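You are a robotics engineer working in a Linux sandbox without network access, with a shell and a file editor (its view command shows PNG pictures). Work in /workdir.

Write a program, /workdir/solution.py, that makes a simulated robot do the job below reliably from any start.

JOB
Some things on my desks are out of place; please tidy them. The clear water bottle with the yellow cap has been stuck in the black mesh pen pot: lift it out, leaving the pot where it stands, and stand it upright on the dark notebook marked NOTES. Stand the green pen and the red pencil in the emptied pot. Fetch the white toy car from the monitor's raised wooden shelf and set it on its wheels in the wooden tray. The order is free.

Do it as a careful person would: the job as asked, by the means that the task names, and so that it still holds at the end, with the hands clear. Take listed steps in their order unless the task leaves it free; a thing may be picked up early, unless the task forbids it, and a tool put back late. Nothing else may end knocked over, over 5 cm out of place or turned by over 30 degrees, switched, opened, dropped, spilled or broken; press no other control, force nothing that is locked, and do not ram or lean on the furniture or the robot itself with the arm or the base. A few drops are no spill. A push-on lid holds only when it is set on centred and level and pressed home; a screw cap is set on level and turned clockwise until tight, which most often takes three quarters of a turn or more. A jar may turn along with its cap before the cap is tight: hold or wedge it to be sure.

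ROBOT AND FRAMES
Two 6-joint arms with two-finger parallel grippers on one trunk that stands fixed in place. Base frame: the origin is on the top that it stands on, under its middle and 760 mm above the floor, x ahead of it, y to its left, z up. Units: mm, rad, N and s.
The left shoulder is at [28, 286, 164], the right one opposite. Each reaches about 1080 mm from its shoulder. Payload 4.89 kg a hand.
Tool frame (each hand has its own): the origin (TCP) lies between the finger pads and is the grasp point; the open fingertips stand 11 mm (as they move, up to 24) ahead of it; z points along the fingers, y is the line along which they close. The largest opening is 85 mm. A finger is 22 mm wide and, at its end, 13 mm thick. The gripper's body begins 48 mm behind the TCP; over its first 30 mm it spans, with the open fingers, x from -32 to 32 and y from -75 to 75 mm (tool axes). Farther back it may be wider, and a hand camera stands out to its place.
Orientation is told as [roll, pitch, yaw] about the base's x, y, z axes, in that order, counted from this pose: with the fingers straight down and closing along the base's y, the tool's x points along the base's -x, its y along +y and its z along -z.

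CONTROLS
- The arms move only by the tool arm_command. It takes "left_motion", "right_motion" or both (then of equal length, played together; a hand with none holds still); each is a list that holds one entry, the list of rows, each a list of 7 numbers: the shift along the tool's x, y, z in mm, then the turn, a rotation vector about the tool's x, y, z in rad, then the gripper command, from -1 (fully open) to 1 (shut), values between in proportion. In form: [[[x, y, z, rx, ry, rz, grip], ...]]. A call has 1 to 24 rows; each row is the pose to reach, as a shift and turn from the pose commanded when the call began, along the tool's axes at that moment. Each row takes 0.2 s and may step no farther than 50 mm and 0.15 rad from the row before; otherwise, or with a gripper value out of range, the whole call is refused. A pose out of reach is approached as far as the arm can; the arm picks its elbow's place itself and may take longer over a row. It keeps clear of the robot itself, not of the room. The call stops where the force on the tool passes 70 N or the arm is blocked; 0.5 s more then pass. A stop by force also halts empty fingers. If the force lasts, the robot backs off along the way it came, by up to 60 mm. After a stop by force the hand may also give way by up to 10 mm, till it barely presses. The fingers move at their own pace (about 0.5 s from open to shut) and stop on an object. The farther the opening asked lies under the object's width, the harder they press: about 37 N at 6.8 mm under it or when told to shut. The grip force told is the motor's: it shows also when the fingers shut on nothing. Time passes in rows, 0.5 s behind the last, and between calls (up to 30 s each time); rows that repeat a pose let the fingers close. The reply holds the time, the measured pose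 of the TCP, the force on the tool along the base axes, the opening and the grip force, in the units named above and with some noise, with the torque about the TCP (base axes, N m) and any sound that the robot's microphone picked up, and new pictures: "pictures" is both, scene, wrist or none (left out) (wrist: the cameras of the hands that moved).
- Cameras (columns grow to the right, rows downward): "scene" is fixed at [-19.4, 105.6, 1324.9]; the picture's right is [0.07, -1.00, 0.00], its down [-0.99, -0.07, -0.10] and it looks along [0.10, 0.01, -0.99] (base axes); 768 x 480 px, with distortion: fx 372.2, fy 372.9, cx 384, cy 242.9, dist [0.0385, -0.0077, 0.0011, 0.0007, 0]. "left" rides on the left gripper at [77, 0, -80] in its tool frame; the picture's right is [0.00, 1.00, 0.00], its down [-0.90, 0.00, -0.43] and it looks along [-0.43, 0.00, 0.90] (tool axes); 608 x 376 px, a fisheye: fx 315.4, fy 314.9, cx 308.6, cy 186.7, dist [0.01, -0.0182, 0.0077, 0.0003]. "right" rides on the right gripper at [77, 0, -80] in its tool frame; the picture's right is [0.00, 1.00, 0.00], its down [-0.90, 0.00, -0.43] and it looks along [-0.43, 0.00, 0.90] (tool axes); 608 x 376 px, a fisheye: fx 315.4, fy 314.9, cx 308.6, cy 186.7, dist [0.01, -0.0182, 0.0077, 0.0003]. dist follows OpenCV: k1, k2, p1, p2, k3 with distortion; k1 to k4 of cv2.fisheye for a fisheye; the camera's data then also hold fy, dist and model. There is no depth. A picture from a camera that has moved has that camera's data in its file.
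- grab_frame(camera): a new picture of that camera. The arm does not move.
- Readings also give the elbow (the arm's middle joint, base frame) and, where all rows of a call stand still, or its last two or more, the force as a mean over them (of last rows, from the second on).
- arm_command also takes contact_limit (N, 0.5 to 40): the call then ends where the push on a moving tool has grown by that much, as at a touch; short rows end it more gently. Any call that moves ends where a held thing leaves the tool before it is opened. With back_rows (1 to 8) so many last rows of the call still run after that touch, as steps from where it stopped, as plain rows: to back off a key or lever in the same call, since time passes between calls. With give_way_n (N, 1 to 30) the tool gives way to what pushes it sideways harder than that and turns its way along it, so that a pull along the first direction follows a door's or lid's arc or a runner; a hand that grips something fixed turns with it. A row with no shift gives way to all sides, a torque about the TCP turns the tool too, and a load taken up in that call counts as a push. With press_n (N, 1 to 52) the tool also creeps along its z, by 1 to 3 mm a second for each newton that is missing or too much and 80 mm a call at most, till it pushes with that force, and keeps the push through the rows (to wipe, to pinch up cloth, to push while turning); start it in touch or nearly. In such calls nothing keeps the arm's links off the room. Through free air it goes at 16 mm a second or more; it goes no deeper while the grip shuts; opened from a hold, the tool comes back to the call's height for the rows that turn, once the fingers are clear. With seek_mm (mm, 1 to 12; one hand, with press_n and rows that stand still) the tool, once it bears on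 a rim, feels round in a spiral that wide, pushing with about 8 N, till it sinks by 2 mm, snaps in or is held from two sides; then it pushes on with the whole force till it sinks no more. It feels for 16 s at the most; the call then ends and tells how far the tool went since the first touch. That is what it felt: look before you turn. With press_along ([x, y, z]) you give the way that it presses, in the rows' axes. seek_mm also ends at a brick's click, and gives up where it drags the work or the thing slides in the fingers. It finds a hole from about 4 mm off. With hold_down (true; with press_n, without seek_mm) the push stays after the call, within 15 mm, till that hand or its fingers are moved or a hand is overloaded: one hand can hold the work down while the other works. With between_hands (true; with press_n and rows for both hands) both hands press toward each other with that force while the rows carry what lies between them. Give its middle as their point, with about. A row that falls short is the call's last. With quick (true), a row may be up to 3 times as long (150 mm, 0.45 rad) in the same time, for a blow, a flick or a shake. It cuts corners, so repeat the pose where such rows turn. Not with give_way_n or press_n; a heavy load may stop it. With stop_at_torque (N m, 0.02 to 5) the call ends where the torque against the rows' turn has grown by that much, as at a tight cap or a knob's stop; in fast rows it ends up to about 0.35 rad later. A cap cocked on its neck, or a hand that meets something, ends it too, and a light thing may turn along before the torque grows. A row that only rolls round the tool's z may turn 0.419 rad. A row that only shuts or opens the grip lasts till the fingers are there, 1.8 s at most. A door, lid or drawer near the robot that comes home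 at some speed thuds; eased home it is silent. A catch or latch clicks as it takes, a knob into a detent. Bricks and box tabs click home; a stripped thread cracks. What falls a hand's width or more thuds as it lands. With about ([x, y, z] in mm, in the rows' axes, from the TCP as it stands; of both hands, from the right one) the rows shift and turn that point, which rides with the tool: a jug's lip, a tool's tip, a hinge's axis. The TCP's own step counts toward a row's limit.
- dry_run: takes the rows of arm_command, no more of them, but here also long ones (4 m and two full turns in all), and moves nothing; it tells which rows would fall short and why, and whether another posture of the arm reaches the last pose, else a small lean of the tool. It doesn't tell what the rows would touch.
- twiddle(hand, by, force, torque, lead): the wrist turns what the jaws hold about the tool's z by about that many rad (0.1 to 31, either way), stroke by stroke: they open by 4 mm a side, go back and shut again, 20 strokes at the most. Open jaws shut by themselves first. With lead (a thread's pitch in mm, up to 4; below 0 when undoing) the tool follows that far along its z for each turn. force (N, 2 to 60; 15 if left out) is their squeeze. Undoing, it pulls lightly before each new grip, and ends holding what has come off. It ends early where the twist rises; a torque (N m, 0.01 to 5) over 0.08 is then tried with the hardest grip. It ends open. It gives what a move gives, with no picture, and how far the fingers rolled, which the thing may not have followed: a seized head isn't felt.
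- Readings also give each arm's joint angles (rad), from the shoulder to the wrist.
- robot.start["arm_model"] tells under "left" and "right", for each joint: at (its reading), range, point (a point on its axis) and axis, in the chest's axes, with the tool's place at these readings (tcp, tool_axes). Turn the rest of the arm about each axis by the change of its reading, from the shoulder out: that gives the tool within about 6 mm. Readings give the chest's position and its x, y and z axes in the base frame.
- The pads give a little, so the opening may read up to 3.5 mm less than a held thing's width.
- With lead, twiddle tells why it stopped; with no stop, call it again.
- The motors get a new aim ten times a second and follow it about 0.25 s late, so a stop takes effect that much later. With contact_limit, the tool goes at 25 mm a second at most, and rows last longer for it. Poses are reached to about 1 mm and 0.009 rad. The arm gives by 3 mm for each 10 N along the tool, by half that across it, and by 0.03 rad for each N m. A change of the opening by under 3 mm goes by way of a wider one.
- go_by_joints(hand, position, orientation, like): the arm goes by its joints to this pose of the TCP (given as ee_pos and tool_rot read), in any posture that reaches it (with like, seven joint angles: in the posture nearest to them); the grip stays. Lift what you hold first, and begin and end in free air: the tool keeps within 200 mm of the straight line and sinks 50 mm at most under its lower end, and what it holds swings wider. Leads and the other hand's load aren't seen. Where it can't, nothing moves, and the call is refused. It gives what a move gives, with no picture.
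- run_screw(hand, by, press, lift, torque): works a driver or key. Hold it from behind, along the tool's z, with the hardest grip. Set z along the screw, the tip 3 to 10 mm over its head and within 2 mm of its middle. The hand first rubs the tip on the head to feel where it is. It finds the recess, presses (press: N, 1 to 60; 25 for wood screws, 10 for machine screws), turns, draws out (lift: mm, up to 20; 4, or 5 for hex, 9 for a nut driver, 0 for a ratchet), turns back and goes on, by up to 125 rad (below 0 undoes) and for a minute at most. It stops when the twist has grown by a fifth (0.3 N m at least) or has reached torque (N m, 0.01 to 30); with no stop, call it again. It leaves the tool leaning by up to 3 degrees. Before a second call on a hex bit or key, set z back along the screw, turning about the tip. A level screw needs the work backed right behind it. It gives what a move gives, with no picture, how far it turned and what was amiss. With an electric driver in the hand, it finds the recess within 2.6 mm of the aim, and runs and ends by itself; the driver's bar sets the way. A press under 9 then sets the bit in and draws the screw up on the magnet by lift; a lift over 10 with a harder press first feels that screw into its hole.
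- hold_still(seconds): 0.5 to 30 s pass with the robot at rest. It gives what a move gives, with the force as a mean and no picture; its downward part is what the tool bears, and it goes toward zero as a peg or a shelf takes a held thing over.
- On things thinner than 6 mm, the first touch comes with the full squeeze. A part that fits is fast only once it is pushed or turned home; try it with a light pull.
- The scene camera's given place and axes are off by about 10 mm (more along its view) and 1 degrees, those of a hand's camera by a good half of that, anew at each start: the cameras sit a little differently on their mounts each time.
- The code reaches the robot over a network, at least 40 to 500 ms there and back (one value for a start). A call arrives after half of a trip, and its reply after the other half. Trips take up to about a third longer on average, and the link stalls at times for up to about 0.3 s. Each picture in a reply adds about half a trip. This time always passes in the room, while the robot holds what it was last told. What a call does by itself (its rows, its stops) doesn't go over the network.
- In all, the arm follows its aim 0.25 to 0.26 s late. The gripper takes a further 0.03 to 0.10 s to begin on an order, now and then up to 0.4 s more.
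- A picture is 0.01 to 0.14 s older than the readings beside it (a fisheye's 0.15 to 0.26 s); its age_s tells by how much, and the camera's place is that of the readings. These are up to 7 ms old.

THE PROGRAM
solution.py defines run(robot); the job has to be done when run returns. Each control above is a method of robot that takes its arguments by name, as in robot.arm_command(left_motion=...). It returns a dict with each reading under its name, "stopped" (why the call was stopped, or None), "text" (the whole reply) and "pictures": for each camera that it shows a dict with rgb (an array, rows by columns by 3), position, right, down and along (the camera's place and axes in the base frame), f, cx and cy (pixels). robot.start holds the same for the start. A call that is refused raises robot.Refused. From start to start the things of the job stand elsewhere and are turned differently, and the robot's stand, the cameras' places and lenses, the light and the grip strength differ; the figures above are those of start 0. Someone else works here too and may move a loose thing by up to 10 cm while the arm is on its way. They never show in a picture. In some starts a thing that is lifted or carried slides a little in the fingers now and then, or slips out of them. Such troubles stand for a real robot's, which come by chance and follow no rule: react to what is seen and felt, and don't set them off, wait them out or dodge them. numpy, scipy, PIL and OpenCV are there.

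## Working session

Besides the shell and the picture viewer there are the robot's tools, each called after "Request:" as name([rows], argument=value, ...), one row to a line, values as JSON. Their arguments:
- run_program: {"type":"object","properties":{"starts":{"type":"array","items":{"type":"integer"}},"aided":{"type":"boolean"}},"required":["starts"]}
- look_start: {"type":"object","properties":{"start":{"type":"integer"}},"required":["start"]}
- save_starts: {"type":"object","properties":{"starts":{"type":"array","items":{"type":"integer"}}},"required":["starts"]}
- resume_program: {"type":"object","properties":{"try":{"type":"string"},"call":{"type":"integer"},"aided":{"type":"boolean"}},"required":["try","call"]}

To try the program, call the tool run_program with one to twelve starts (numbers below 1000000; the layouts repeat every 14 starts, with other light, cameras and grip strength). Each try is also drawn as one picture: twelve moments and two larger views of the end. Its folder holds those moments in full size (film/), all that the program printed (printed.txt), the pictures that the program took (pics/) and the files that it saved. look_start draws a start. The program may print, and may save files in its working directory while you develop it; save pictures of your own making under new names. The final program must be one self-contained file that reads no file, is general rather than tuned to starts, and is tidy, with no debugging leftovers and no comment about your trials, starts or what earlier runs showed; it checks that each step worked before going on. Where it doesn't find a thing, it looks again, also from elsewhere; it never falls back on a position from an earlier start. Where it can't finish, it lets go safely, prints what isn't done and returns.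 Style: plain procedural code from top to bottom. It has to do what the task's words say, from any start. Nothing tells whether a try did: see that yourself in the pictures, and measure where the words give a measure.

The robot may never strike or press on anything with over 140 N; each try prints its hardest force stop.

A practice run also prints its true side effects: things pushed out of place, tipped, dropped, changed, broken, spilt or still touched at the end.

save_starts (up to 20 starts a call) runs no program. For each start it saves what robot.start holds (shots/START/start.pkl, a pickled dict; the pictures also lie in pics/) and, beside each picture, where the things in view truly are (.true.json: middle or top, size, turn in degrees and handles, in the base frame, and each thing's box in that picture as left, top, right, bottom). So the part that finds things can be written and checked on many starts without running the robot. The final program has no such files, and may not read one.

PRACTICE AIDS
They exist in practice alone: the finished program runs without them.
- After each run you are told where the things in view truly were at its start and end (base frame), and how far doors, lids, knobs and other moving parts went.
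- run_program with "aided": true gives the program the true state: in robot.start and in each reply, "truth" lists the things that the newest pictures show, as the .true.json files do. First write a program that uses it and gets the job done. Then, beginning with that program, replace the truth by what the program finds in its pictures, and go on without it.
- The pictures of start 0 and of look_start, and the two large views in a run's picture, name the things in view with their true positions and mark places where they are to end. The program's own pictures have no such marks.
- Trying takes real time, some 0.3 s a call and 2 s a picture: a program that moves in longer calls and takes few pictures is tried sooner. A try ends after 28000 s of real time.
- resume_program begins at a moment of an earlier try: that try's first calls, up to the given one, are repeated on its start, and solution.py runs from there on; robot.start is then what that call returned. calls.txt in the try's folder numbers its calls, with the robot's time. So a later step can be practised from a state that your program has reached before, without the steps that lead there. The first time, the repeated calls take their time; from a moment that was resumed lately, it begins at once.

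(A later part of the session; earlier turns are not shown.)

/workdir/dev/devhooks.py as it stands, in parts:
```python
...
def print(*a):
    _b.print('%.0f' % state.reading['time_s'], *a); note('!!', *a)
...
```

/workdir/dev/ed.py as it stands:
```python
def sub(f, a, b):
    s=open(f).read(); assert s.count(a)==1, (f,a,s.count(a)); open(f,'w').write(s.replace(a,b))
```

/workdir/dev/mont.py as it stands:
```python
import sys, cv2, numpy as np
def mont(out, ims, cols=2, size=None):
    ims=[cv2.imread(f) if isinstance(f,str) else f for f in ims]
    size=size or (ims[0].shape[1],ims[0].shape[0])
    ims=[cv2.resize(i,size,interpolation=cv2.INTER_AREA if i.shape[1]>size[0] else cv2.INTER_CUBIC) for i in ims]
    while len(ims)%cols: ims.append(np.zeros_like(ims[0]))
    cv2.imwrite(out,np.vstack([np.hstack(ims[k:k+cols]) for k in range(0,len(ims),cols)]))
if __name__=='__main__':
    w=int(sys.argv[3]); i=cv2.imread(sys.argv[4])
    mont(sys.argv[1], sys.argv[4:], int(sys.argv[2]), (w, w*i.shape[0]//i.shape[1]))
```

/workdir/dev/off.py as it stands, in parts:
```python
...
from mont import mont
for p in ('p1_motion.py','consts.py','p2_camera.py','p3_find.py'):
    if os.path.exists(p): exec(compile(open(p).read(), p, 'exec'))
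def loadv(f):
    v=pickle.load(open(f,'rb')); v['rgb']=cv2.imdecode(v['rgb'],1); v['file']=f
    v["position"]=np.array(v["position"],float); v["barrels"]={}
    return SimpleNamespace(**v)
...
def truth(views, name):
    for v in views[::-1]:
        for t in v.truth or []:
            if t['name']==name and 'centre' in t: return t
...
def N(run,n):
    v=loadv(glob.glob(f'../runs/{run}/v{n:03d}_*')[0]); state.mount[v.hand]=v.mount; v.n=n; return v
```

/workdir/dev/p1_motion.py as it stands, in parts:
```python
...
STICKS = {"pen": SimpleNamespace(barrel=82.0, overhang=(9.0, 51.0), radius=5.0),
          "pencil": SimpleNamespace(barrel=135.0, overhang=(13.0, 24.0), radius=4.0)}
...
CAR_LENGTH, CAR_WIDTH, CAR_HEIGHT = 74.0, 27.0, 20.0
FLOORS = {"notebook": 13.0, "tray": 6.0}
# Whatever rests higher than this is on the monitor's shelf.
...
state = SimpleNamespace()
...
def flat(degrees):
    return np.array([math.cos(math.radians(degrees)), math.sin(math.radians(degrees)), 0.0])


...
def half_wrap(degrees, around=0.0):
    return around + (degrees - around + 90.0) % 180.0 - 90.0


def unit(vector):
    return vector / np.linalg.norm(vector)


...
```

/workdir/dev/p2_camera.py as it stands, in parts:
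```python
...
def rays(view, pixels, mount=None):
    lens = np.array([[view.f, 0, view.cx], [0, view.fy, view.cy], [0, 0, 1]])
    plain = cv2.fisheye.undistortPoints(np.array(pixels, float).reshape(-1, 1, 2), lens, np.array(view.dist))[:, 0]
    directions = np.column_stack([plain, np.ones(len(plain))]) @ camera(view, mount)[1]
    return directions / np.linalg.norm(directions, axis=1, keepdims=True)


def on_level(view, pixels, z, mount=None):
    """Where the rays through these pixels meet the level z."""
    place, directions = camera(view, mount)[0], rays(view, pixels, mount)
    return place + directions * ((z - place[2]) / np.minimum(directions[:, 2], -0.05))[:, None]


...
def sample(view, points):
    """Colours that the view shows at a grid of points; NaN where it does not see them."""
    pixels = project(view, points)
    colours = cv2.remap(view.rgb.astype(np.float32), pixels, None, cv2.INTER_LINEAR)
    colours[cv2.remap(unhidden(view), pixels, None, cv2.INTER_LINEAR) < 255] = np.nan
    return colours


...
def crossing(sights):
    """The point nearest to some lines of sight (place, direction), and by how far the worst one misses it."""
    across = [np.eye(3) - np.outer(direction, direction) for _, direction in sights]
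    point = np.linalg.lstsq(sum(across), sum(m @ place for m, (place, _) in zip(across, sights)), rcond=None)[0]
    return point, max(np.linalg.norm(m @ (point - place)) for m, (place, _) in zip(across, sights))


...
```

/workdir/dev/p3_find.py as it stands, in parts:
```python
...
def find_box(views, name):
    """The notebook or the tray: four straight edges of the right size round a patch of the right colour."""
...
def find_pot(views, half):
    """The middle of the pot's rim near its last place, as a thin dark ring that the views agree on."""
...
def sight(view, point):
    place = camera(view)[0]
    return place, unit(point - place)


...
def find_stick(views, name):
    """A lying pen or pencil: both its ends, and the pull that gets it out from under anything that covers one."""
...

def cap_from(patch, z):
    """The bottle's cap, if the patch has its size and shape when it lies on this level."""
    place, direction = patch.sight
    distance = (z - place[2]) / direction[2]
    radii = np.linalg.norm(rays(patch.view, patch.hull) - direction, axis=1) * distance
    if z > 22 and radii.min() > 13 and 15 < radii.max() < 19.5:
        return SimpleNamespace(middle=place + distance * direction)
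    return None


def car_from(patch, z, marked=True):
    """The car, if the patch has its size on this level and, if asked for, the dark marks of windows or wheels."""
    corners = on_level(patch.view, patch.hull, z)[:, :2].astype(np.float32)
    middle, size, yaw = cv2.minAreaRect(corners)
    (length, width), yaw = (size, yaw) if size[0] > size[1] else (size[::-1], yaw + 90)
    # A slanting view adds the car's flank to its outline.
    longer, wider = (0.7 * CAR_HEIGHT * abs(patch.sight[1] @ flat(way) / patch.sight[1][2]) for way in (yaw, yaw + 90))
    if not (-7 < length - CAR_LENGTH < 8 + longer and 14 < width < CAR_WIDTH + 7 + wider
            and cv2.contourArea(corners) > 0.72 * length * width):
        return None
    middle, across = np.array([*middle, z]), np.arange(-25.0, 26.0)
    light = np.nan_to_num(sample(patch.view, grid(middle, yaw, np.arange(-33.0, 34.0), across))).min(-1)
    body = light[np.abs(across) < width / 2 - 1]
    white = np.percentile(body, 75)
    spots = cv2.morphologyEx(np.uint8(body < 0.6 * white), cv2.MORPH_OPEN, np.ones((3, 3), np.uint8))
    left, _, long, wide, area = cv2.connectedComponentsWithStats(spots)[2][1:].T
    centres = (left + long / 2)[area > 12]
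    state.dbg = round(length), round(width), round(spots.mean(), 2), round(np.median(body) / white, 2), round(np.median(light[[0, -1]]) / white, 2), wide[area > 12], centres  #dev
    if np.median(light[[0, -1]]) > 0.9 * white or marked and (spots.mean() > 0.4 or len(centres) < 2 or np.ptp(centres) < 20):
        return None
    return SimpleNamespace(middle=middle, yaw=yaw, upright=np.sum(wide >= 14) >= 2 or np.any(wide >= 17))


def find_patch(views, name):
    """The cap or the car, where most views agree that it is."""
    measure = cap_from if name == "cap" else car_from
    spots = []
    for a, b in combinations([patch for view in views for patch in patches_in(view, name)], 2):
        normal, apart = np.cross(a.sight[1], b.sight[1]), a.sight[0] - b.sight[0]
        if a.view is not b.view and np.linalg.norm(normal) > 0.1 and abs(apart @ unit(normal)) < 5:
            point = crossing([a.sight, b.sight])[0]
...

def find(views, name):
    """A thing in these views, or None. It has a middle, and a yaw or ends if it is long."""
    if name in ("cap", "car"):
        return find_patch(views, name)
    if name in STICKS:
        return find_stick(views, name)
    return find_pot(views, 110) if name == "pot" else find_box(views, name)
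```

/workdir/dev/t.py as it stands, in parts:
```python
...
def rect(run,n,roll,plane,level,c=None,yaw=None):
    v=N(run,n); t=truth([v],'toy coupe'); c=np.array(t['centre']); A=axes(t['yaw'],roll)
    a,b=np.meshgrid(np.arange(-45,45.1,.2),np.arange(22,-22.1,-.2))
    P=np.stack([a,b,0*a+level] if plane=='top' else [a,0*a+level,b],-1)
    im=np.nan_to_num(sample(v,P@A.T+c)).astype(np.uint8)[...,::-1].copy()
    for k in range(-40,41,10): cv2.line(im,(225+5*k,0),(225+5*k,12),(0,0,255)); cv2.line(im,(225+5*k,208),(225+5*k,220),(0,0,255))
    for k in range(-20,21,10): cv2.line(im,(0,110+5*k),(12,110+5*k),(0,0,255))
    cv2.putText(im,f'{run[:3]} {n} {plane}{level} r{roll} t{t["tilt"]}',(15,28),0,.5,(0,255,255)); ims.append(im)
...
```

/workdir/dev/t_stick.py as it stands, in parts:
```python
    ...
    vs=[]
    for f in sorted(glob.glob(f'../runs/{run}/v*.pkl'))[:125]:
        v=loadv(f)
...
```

View /workdir/dev/v.png

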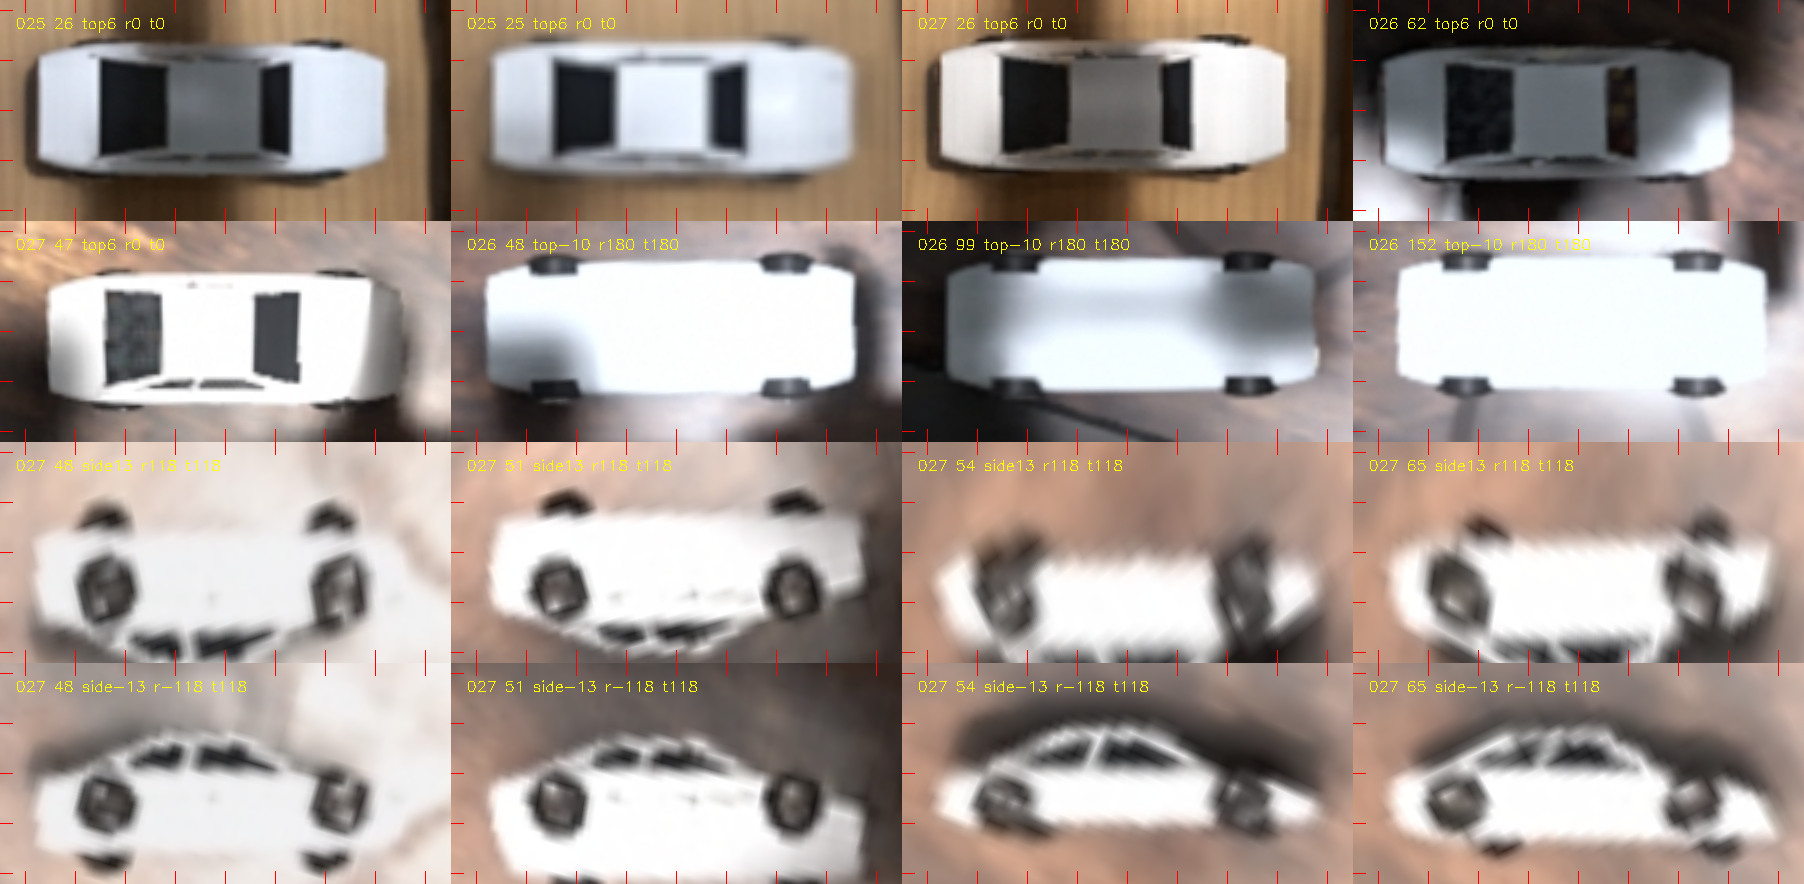

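```bash
cd /workdir/dev; cp p*.py bak/; python3 - <<'EOF'
s=open('p3_find.py').read()
i=s.index('def cap_from('); j=s.index('def find(views')
new='''def cap_from(patch, z):
    """The bottle's cap, if the patch has its size and shape when it lies on this level."""
    place, direction = patch.sight
    distance = (z - place[2]) / direction[2]
    radii = np.linalg.norm(rays(patch.view, patch.hull) - direction, axis=1) * distance
    if z > 22 and radii.min() > 13 and 15 < radii.max() < 19.5:
        return SimpleNamespace(middle=place + distance * direction)
    return None


def car_from(patch, z):
    """A guess at the car, if the patch has about its size when it lies on this level."""
    corners = on_level(patch.view, patch.hull, z)[:, :2].astype(np.float32)
    middle, size, yaw = cv2.minAreaRect(corners)
    (length, width), yaw = (size, yaw) if size[0] > size[1] else (size[::-1], yaw + 90)
    # A slanting view adds the car's flank to its outline.
    longer, wider = (CAR_HEIGHT * abs(patch.sight[1] @ flat(way) / patch.sight[1][2]) for way in (yaw, yaw + 90))
    if -10 < length - CAR_LENGTH < 8 + longer and 12 < width < CAR_WIDTH + 8 + wider:
        return SimpleNamespace(middle=np.array([*middle, z]), yaw=yaw)
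    return None


def guesses(views, name):
    """Places at which several views show a patch like the cap or the car, those with most views first."""
    measure, spots = cap_from if name == "cap" else car_from, []
    for a, b in combinations([patch for view in views for patch in patches_in(view, name)], 2):
        normal, apart = np.cross(a.sight[1], b.sight[1]), a.sight[0] - b.sight[0]
        if a.view is not b.view and np.linalg.norm(normal) > 0.1 and abs(apart @ unit(normal)) < 5:
            point = crossing([a.sight, b.sight])[0]
            if -15 < point[2] < a.sight[0][2] - 60 and measure(a, point[2]) and measure(b, point[2]):
                spots.append((point, a, b))
    while spots:
        groups = [({id(patch.view): patch for other, *pair in spots if np.linalg.norm(other - point) < 20 for patch in pair}, point)
                  for point, _, _ in spots]
        group, centre = max(groups, key=lambda entry: len(entry[0]))
        spots = [spot for spot in spots if np.linalg.norm(spot[0] - centre) >= 20]
        steepest_first = sorted(group.values(), key=lambda patch: patch.sight[1][2])
        z = crossing([patch.sight for patch in steepest_first])[0][2]
        yield from [guess for guess in (measure(patch, z) for patch in steepest_first) if guess][:1]


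def fit_car(views, guess):
    """The place, yaw and roll near a guess at which the car's windows and wheels show best, or None if they do not."""
    marks, steps = np.concatenate([CAR_MARKS, CAR_MARKS * [1, -1, 1]]), np.arange(-8.0, 9.0, 2.0)
    spots, fits = guess.middle + np.array(list(product(steps, steps, steps[::2]))), []
    angles = np.array(list(product((0, 90, 118, 180, -118, -90), guess.yaw + np.array([-5, 0, 5, 175, 180, 185]))))
    turned = np.einsum("aij,mpj->ampi", Rotation.from_euler("xz", angles, degrees=True).as_matrix(), marks)
    total = weight = 0.0
    for view in views:
        points = spots[:, None] + turned[:, :, :3].reshape(-1, 3)
        light = np.log(sample(view, points).min(-1) + 15).reshape(len(spots), len(angles), -1, 3)
        contrast = np.clip(light[..., 1:].min(-1) - light[..., 0], -0.5, 1.0)
        facing = np.minimum(turned[:, :, 3] @ sight(view, guess.middle)[1], 0)**2 * np.isfinite(contrast)
        total, weight = total + (facing * np.nan_to_num(contrast)).sum(-1), weight + facing.sum(-1)
    scores = total / (weight + 1.0)
    spot, angle = np.unravel_index(scores.argmax(), scores.shape)
    state.dbg = scores.max(0).reshape(6, 6).max(1).round(2)  #dev
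    return SimpleNamespace(middle=spots[spot], roll=angles[angle, 0], yaw=angles[angle, 1], score=scores.max())


def find_car(views):
    cars = [fit_car(views, guess) for guess in guesses(views, "car")]
    return max(cars, key=lambda car: car.score, default=None)


'''
open('p3_find.py','w').write(s[:i]+new+s[j:])
from ed import sub
sub('p1_motion.py','''FLOORS =''','''# A window or wheel on the car's left half, two white spots beside it and the way it faces: ahead, left and up of its middle.
CAR_MARKS = np.array([[(-18, 4, 5.5), (-30, 4, 2), (-4, 4, 9), (0, 0, 1)],
                      [(10.5, 4, 5.5), (0, 4, 9), (21, 4, 2), (0, 0, 1)],
                      [(0, 11, 4.5), (-5, 13, -3), (5, 13, -3), (0, 0.9, 0.4)],
                      [(-24, 13.5, -6.5), (-14, 13, -5), (-33, 12, -5), (0, 1, 0)],
                      [(23, 13.5, -6.5), (13, 13, -5), (32, 12, -5), (0, 1, 0)],
                      [(-24, 12, -10.5), (-14, 11, -8), (-24, 5, -8), (0, 0, -1)],
                      [(23, 12, -10.5), (13, 11, -8), (23, 5, -8), (0, 0, -1)]])
FLOORS =''')
EOF
cat > t_car3.py <<'EOF'
from off import *
from collections import Counter, defaultdict
state.places={}
c=defaultdict(list)
_pi=patches_in; CACHE={}
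def patches_in(v,name):
    k=(v.file,name)
    if k not in CACHE: CACHE[k]=_pi(v,name)
    return CACHE[k]
t0=time.time()
for run in sorted(os.listdir('../runs')):
    if not any(run.startswith(a) for a in sys.argv[1:]): continue
    vs=[]
    for f in sorted(glob.glob(f'../runs/{run}/v*.pkl'))[:130]:
        v=loadv(f)
        if hasattr(v,'mount') and v.gap>20 and v.hand=='left' and v.tag in ('locate','survey'): v.n=int(os.path.basename(f)[1:4]); vs.append(v)
    CACHE.clear()
    for i in range(0,len(vs)-2,3):
        w=vs[i:i+(2,3,4,6)[i//3%4]]
        m=[v.mount for v in vs[i:] if np.any(v.mount)]
        if not m: continue
        state.mount['left']=m[0]
        ts=[truth([v],'toy coupe') for v in w]; ts=[t for t in ts if t]
        if ts and np.ptp([t['centre'] for t in ts],axis=0).max()>4: continue
        for g in guesses(w,'car'):
            r=fit_car(w,g)
            if ts and np.linalg.norm(g.middle-ts[0]['centre'])<25:
                t=ts[0]; key=('shelf' if t['centre'][2]>100 else 'desk', round(t['tilt']/30)*30)
                c[key].append(r.score)
                if abs(abs(r.roll)-t['tilt'])>35 or r.score<.45 or np.linalg.norm(r.middle-t['centre'])>7: print(key,run,w[0].n,len(w),r.roll,(r.middle-t['centre']).round(),state.dbg,flush=True)
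            else:
                c['false'].append(r.score)
                if r.score>.33: print('false',run,w[0].n,len(w),r.middle.round(),state.dbg,flush=True)
for k,v in c.items(): print(k,len(v),np.percentile(v,[0,10,50,90,100]).round(2))
print(time.time()-t0)
EOF
(timeout 570 python3 t_car3.py 026 027 023_start42 > a.txt 2>&1 &  timeout 570 python3 t_car3.py 022_start49 022_start54 022_start51 022_start52 > b.txt 2>&1; wait); cat a.txt b.txt
```

```text
('desk', 0) 026_start42 66 6 0.0 [-2.  4.  8.] [0.62 0.11 0.1  0.06 0.1  0.12]
false 027_start44 7 4 [-2. 36. 35.] [0.07 0.3  0.36 0.27 0.36 0.26]
false 027_start44 58 3 [-190.  898.   11.] [0.27 0.28 0.39 0.28 0.36 0.26]
false 027_start44 76 6 [ 419. -359.    0.] [0.12 0.36 0.06 0.18 0.08 0.35]
false 027_start44 82 3 [-181.  890.   26.] [0.21 0.29 0.46 0.21 0.42 0.28]
false 027_start44 88 6 [ 282. -443.   43.] [0.07 0.09 0.32 0.24 0.34 0.11]
false 027_start44 100 6 [ 333. -434.   22.] [0.03 0.26 0.4  0.22 0.37 0.26]
false 027_start44 124 6 [ 420. -363.   -0.] [0.17 0.36 0.06 0.19 0.05 0.35]
false 115 [0.03 0.07 0.18 0.31 0.46]
('shelf', 0) 3 [0.79 0.79 0.79 0.87 0.89]
('desk', 0) 15 [0.62 0.75 0.83 0.85 0.88]
('desk', 180) 12 [0.53 0.56 0.67 0.83 0.9 ]
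('desk', 120) 5 [0.75 0.76 0.79 0.81 0.81]
235.3905577659607
('shelf', 0) 022_start49 10 6 0.0 [-4.  5. -4.] [0.84 0.38 0.58 0.31 0.57 0.39]
false 022_start49 16 3 [-106.  713.  377.] [0.19 0.22 0.37 0.2  0.36 0.24]
false 022_start49 121 6 [ 334. -432.   23.] [0.01 0.31 0.35 0.22 0.35 0.31]
('shelf', 0) 022_start51 10 6 0.0 [-5.  5. -5.] [0.79 0.38 0.59 0.25 0.56 0.41]
false 022_start51 16 3 [-109.  711.  375.] [0.09 0.15 0.31 0.23 0.34 0.17]
('desk', 0) 022_start51 63 2 0.0 [8. 0. 2.] [0.83 0.34 0.28 0.2  0.28 0.34]
false 022_start51 66 3 [ 331. -430.   26.] [0.1  0.33 0.36 0.21 0.34 0.34]
false 022_start52 10 6 [-185.  892.   17.] [0.22 0.22 0.38 0.25 0.39 0.21]
false 022_start52 40 6 [ 331. -435.   21.] [0.06 0.33 0.38 0.28 0.4  0.33]
false 022_start54 45 4 [-235.  944.   18.] [0.31 0.23 0.32 0.22 0.33 0.21]
('desk', 0) 022_start54 60 4 0.0 [-7.  3.  5.] [0.84 0.2  0.22 0.23 0.23 0.24]
('desk', 0) 022_start54 72 3 0.0 [ 5.  3. -5.] [0.85 0.37 0.31 0.27 0.32 0.3 ]
('desk', 0) 022_start54 72 3 0.0 [ 15.   2. -12.] [0.74 0.38 0.36 0.17 0.38 0.37]
false 022_start54 72 3 [345. 257.   4.] [0.04 0.35 0.2  0.21 0.17 0.37]
('desk', 0) 022_start54 82 6 0.0 [ 6.  3. -3.] [0.88 0.43 0.39 0.28 0.36 0.38]
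('desk', 0) 022_start54 82 6 0.0 [12.  1. -3.] [0.88 0.44 0.4  0.27 0.42 0.42]
('desk', 0) 022_start54 90 3 0.0 [ 16.   4. -10.] [0.72 0.39 0.36 0.23 0.35 0.38]
('desk', 0) 022_start54 90 3 0.0 [-6. -0. 11.] [0.68 0.38 0.25 0.32 0.24 0.36]
false 92 [0.04 0.06 0.18 0.29 0.4 ]
('shelf', 0) 9 [0.79 0.79 0.84 0.87 0.89]
('desk', 180) 11 [0.75 0.78 0.83 0.84 0.85]
('desk', 0) 27 [0.68 0.77 0.84 0.88 0.9 ]
212.45011162757874
```

```bash
cd /workdir/dev; python3 - <<'EOF'
s=open('p3_find.py').read()
i=s.index('def fit_car(')
new='''def fit_car(views, guess):
    """The place, yaw and roll near a guess at which the car's windows and wheels show best, or None if they do not."""
    marks, steps = np.concatenate([CAR_MARKS, CAR_MARKS * [1, -1, 1]]), np.arange(-10.0, 11.0, 2.0)
    spots = guess.middle + np.array(list(product(steps, steps, steps[::2])))
    angles = np.array(list(product((0, 90, 118, 180, -118, -90), guess.yaw + np.array([-5, 0, 5, 175, 180, 185]))))
    turned = np.einsum("aij,mpj->ampi", Rotation.from_euler("xz", angles, degrees=True).as_matrix(), marks)
    total = weight = 0.0
    for view in views:
        light = np.log(sample(view, spots[:, None] + turned[:, :, :3].reshape(-1, 3)).min(-1) + 15)
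        light = light.reshape(len(spots), len(angles), len(marks), 3)
        contrast = np.clip(light[..., 1:].min(-1) - light[..., 0], -0.5, 1.0)
        facing = np.minimum(turned[:, :, 3] @ sight(view, guess.middle)[1], 0)**2 * np.isfinite(contrast)
        total, weight = total + (facing * np.nan_to_num(contrast)).sum(-1), weight + facing.sum(-1)
    scores = total / (weight + 1.0)
    roll, yaw = angles[scores.max(0).argmax()]
    spot, angle = np.nonzero((scores > 0.93 * scores.max()) & (np.abs(angles - [roll, yaw]).sum(1) < 15))
    state.dbg = scores.max(0).reshape(6, 6).max(1).round(2)  #dev
    if scores.max() < 0.5:
        return None
    return SimpleNamespace(middle=spots[spot].mean(0), roll=roll, yaw=angles[angle, 1].mean(), score=scores.max())


def find(views, name):
    """A thing in these views, or None. It has a middle, and a yaw or ends if it is long."""
    if name == "cap":
        return next(guesses(views, name), None)
    if name == "car":
        return max(filter(None, (fit_car(views, guess) for guess in guesses(views, name))), key=lambda car: car.score, default=None)
    if name in STICKS:
        return find_stick(views, name)
    return find_pot(views, 110) if name == "pot" else find_box(views, name)
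'''
open('p3_find.py','w').write(s[:i]+new)
EOF
cat > t.py <<'EOF'
from off import *
state.places={}
rng=np.random.default_rng(0)
for run in sorted(os.listdir('../runs')):
    if run<'022': continue
    ns=[int(os.path.basename(f)[1:4]) for f in sorted(glob.glob(f'../runs/{run}/v*.pkl')) if 'take_car' in f or ('move_car' in f and run<'023')]
    groups=[]
    for n in ns:
        if groups and groups[-1][-1]==n-1: groups[-1].append(n)
        else: groups.append([n])
    for g in groups:
        w=[N(run,n) for n in g]; w=[v for v in w if v.gap>40]
        t=truth(w,'toy coupe')
        if not t or not w: continue
        guess=SimpleNamespace(middle=np.array(t['centre'])+rng.uniform(-5,5,3),yaw=t['yaw']+rng.uniform(-4,4))
        out=[]
        for ws in (w,w[-1:]):
            r=fit_car(ws,guess)
            out.append((r.roll,(r.middle-t['centre']).round(1).tolist(),round(half_wrap(r.yaw-t['yaw'])),round(r.score,2)) if r else ('None',state.dbg.max()))
        print(run,g,t['centre'][2],t['tilt'],*out)
EOF
time python3 t.py | sed 's/np.float64//g'
```

```text
022_start4 [32, 33, 34, 35] 167.0 0 ((0.0), [-0.9, -0.2, -0.1], 0, (0.89)) ((0.0), [1.7, 0.9, -6.0], -2, (0.77))
022_start42 [31, 32, 33, 34] 167.0 0 ((0.0), [-2.0, 0.3, 0.4], 1, (0.87)) ((0.0), [-1.3, 0.5, -1.8], 2, (0.75))
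022_start44 [32, 33, 34, 35] 167.0 0 ((0.0), [-1.3, -0.2, 1.2], 0, (0.9)) ((0.0), [-0.8, -0.3, 0.5], -2, (0.77))
022_start45 [31, 32, 33, 34] 167.0 0 ((0.0), [-0.1, 1.8, 0.5], 0, (0.88)) ((0.0), [0.4, 1.1, -0.3], -1, (0.77))
022_start49 [33, 34, 35] 167.0 0 ((0.0), [0.6, 0.4, 0.4], 1, (0.91)) ((0.0), [2.3, 1.5, -4.1], 0, (0.77))
022_start51 [32, 33, 34, 35] 167.0 0 ((0.0), [-1.8, 0.2, 1.0], 0, (0.9)) ((0.0), [-2.2, 0.0, 0.7], 2, (0.77))
022_start52 [31, 32, 33, 34] 167.0 0 ((0.0), [-0.7, -0.5, 0.5], 0, (0.89)) ((0.0), [-2.0, -1.1, 3.4], 3, (0.76))
022_start54 [53, 54, 55] 167.0 0 ((0.0), [0.1, 0.6, 1.0], 1, (0.9)) ((0.0), [1.7, 1.4, -2.4], 0, (0.77))
022_start54 [64, 65, 66] 12.0 0 ((0.0), [-7.3, 3.0, 0.2], -1, (0.84)) ((0.0), [-7.5, 2.7, 0.3], -1, (0.77))
023_start42 [33, 34, 35] 167.0 0 ((0.0), [-1.7, 1.1, -0.5], 0, (0.9)) ((0.0), [-8.1, -0.1, -2.0], -1, (0.76))
023_start49 [35, 36, 37] 167.0 0 ((0.0), [-0.3, 0.3, 1.2], 1, (0.9)) ((0.0), [1.4, 1.3, -2.0], 0, (0.78))
023_start54 [34, 35, 36] 167.0 0 ((0.0), [-0.2, 0.8, 0.7], 0, (0.9)) ((0.0), [-6.7, 1.3, -3.4], 0, (0.77))
025_start42 [25, 26] 18.0 0 ((0.0), [5.3, -1.2, -4.9], -1, (0.84)) ((0.0), [5.2, -1.2, -5.7], -2, (0.75))
026_start42 [25, 26] 18.0 0 ((0.0), [-0.2, -0.3, -1.2], -2, (0.84)) ((0.0), [7.0, -0.9, -1.5], -2, (0.76))
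026_start42 [33, 34] 15.0 180 ((180.0), [-2.5, -1.0, -0.7], 1, (0.85)) ((180.0), [-1.5, -1.0, 1.3], 1, (0.76))
026_start42 [47, 48] 9.0 180 ((180.0), [-1.0, 2.1, 3.1], 1, (0.88)) ((180.0), [-1.0, 1.3, 1.9], 1, (0.8))
026_start42 [61, 62] 12.0 0 ((0.0), [-0.9, 0.7, -2.0], 2, (0.83)) ((0.0), [-0.1, -0.2, -3.4], 2, (0.76))
026_start42 [77, 78] 12.0 0 ((0.0), [-4.5, 5.6, -4.6], 3, (0.82)) ((0.0), [-1.0, 1.3, 0.6], 2, (0.75))
026_start42 [98, 99] 9.0 180 ((180.0), [-1.6, -0.8, 4.0], -1, (0.88)) ((180.0), [-1.7, -0.5, 2.0], -1, (0.78))
026_start42 [114, 115] 9.0 180 ((180.0), [-1.9, -1.5, 2.9], 0, (0.88)) ((180.0), [-1.9, -0.7, 3.4], 0, (0.77))
026_start42 [134, 135] 9.0 180 ((180.0), [0.0, 0.3, 6.9], -1, (0.75)) ((180.0), [-0.2, -1.6, 7.1], 0, (0.76))
026_start42 [151, 152] 9.0 180 ((180.0), [-1.4, 1.8, 3.1], -2, (0.79)) ((180.0), [-2.9, -1.7, 12.1], -2, (0.79))
026_start42 [169, 170] 9.0 180 ((180.0), [-1.9, -3.7, 8.9], -1, (0.87)) ((180.0), [-1.9, -2.2, 9.3], -1, (0.79))
027_start44 [25, 26] 18.0 0 ((0.0), [1.8, -1.0, 3.3], 2, (0.81)) ((0.0), [2.2, -0.7, 3.0], 2, (0.73))
027_start44 [36, 37] 12.0 0 ('None', (0.42)) ('None', (0.0))
027_start44 [46, 47] 12.0 0 ((0.0), [0.1, -0.1, 0.2], 2, (0.85)) ((0.0), [0.3, -0.8, -0.0], 2, (0.78))
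real	0m33.639s
user	0m32.091s
sys	0m3.673s
```

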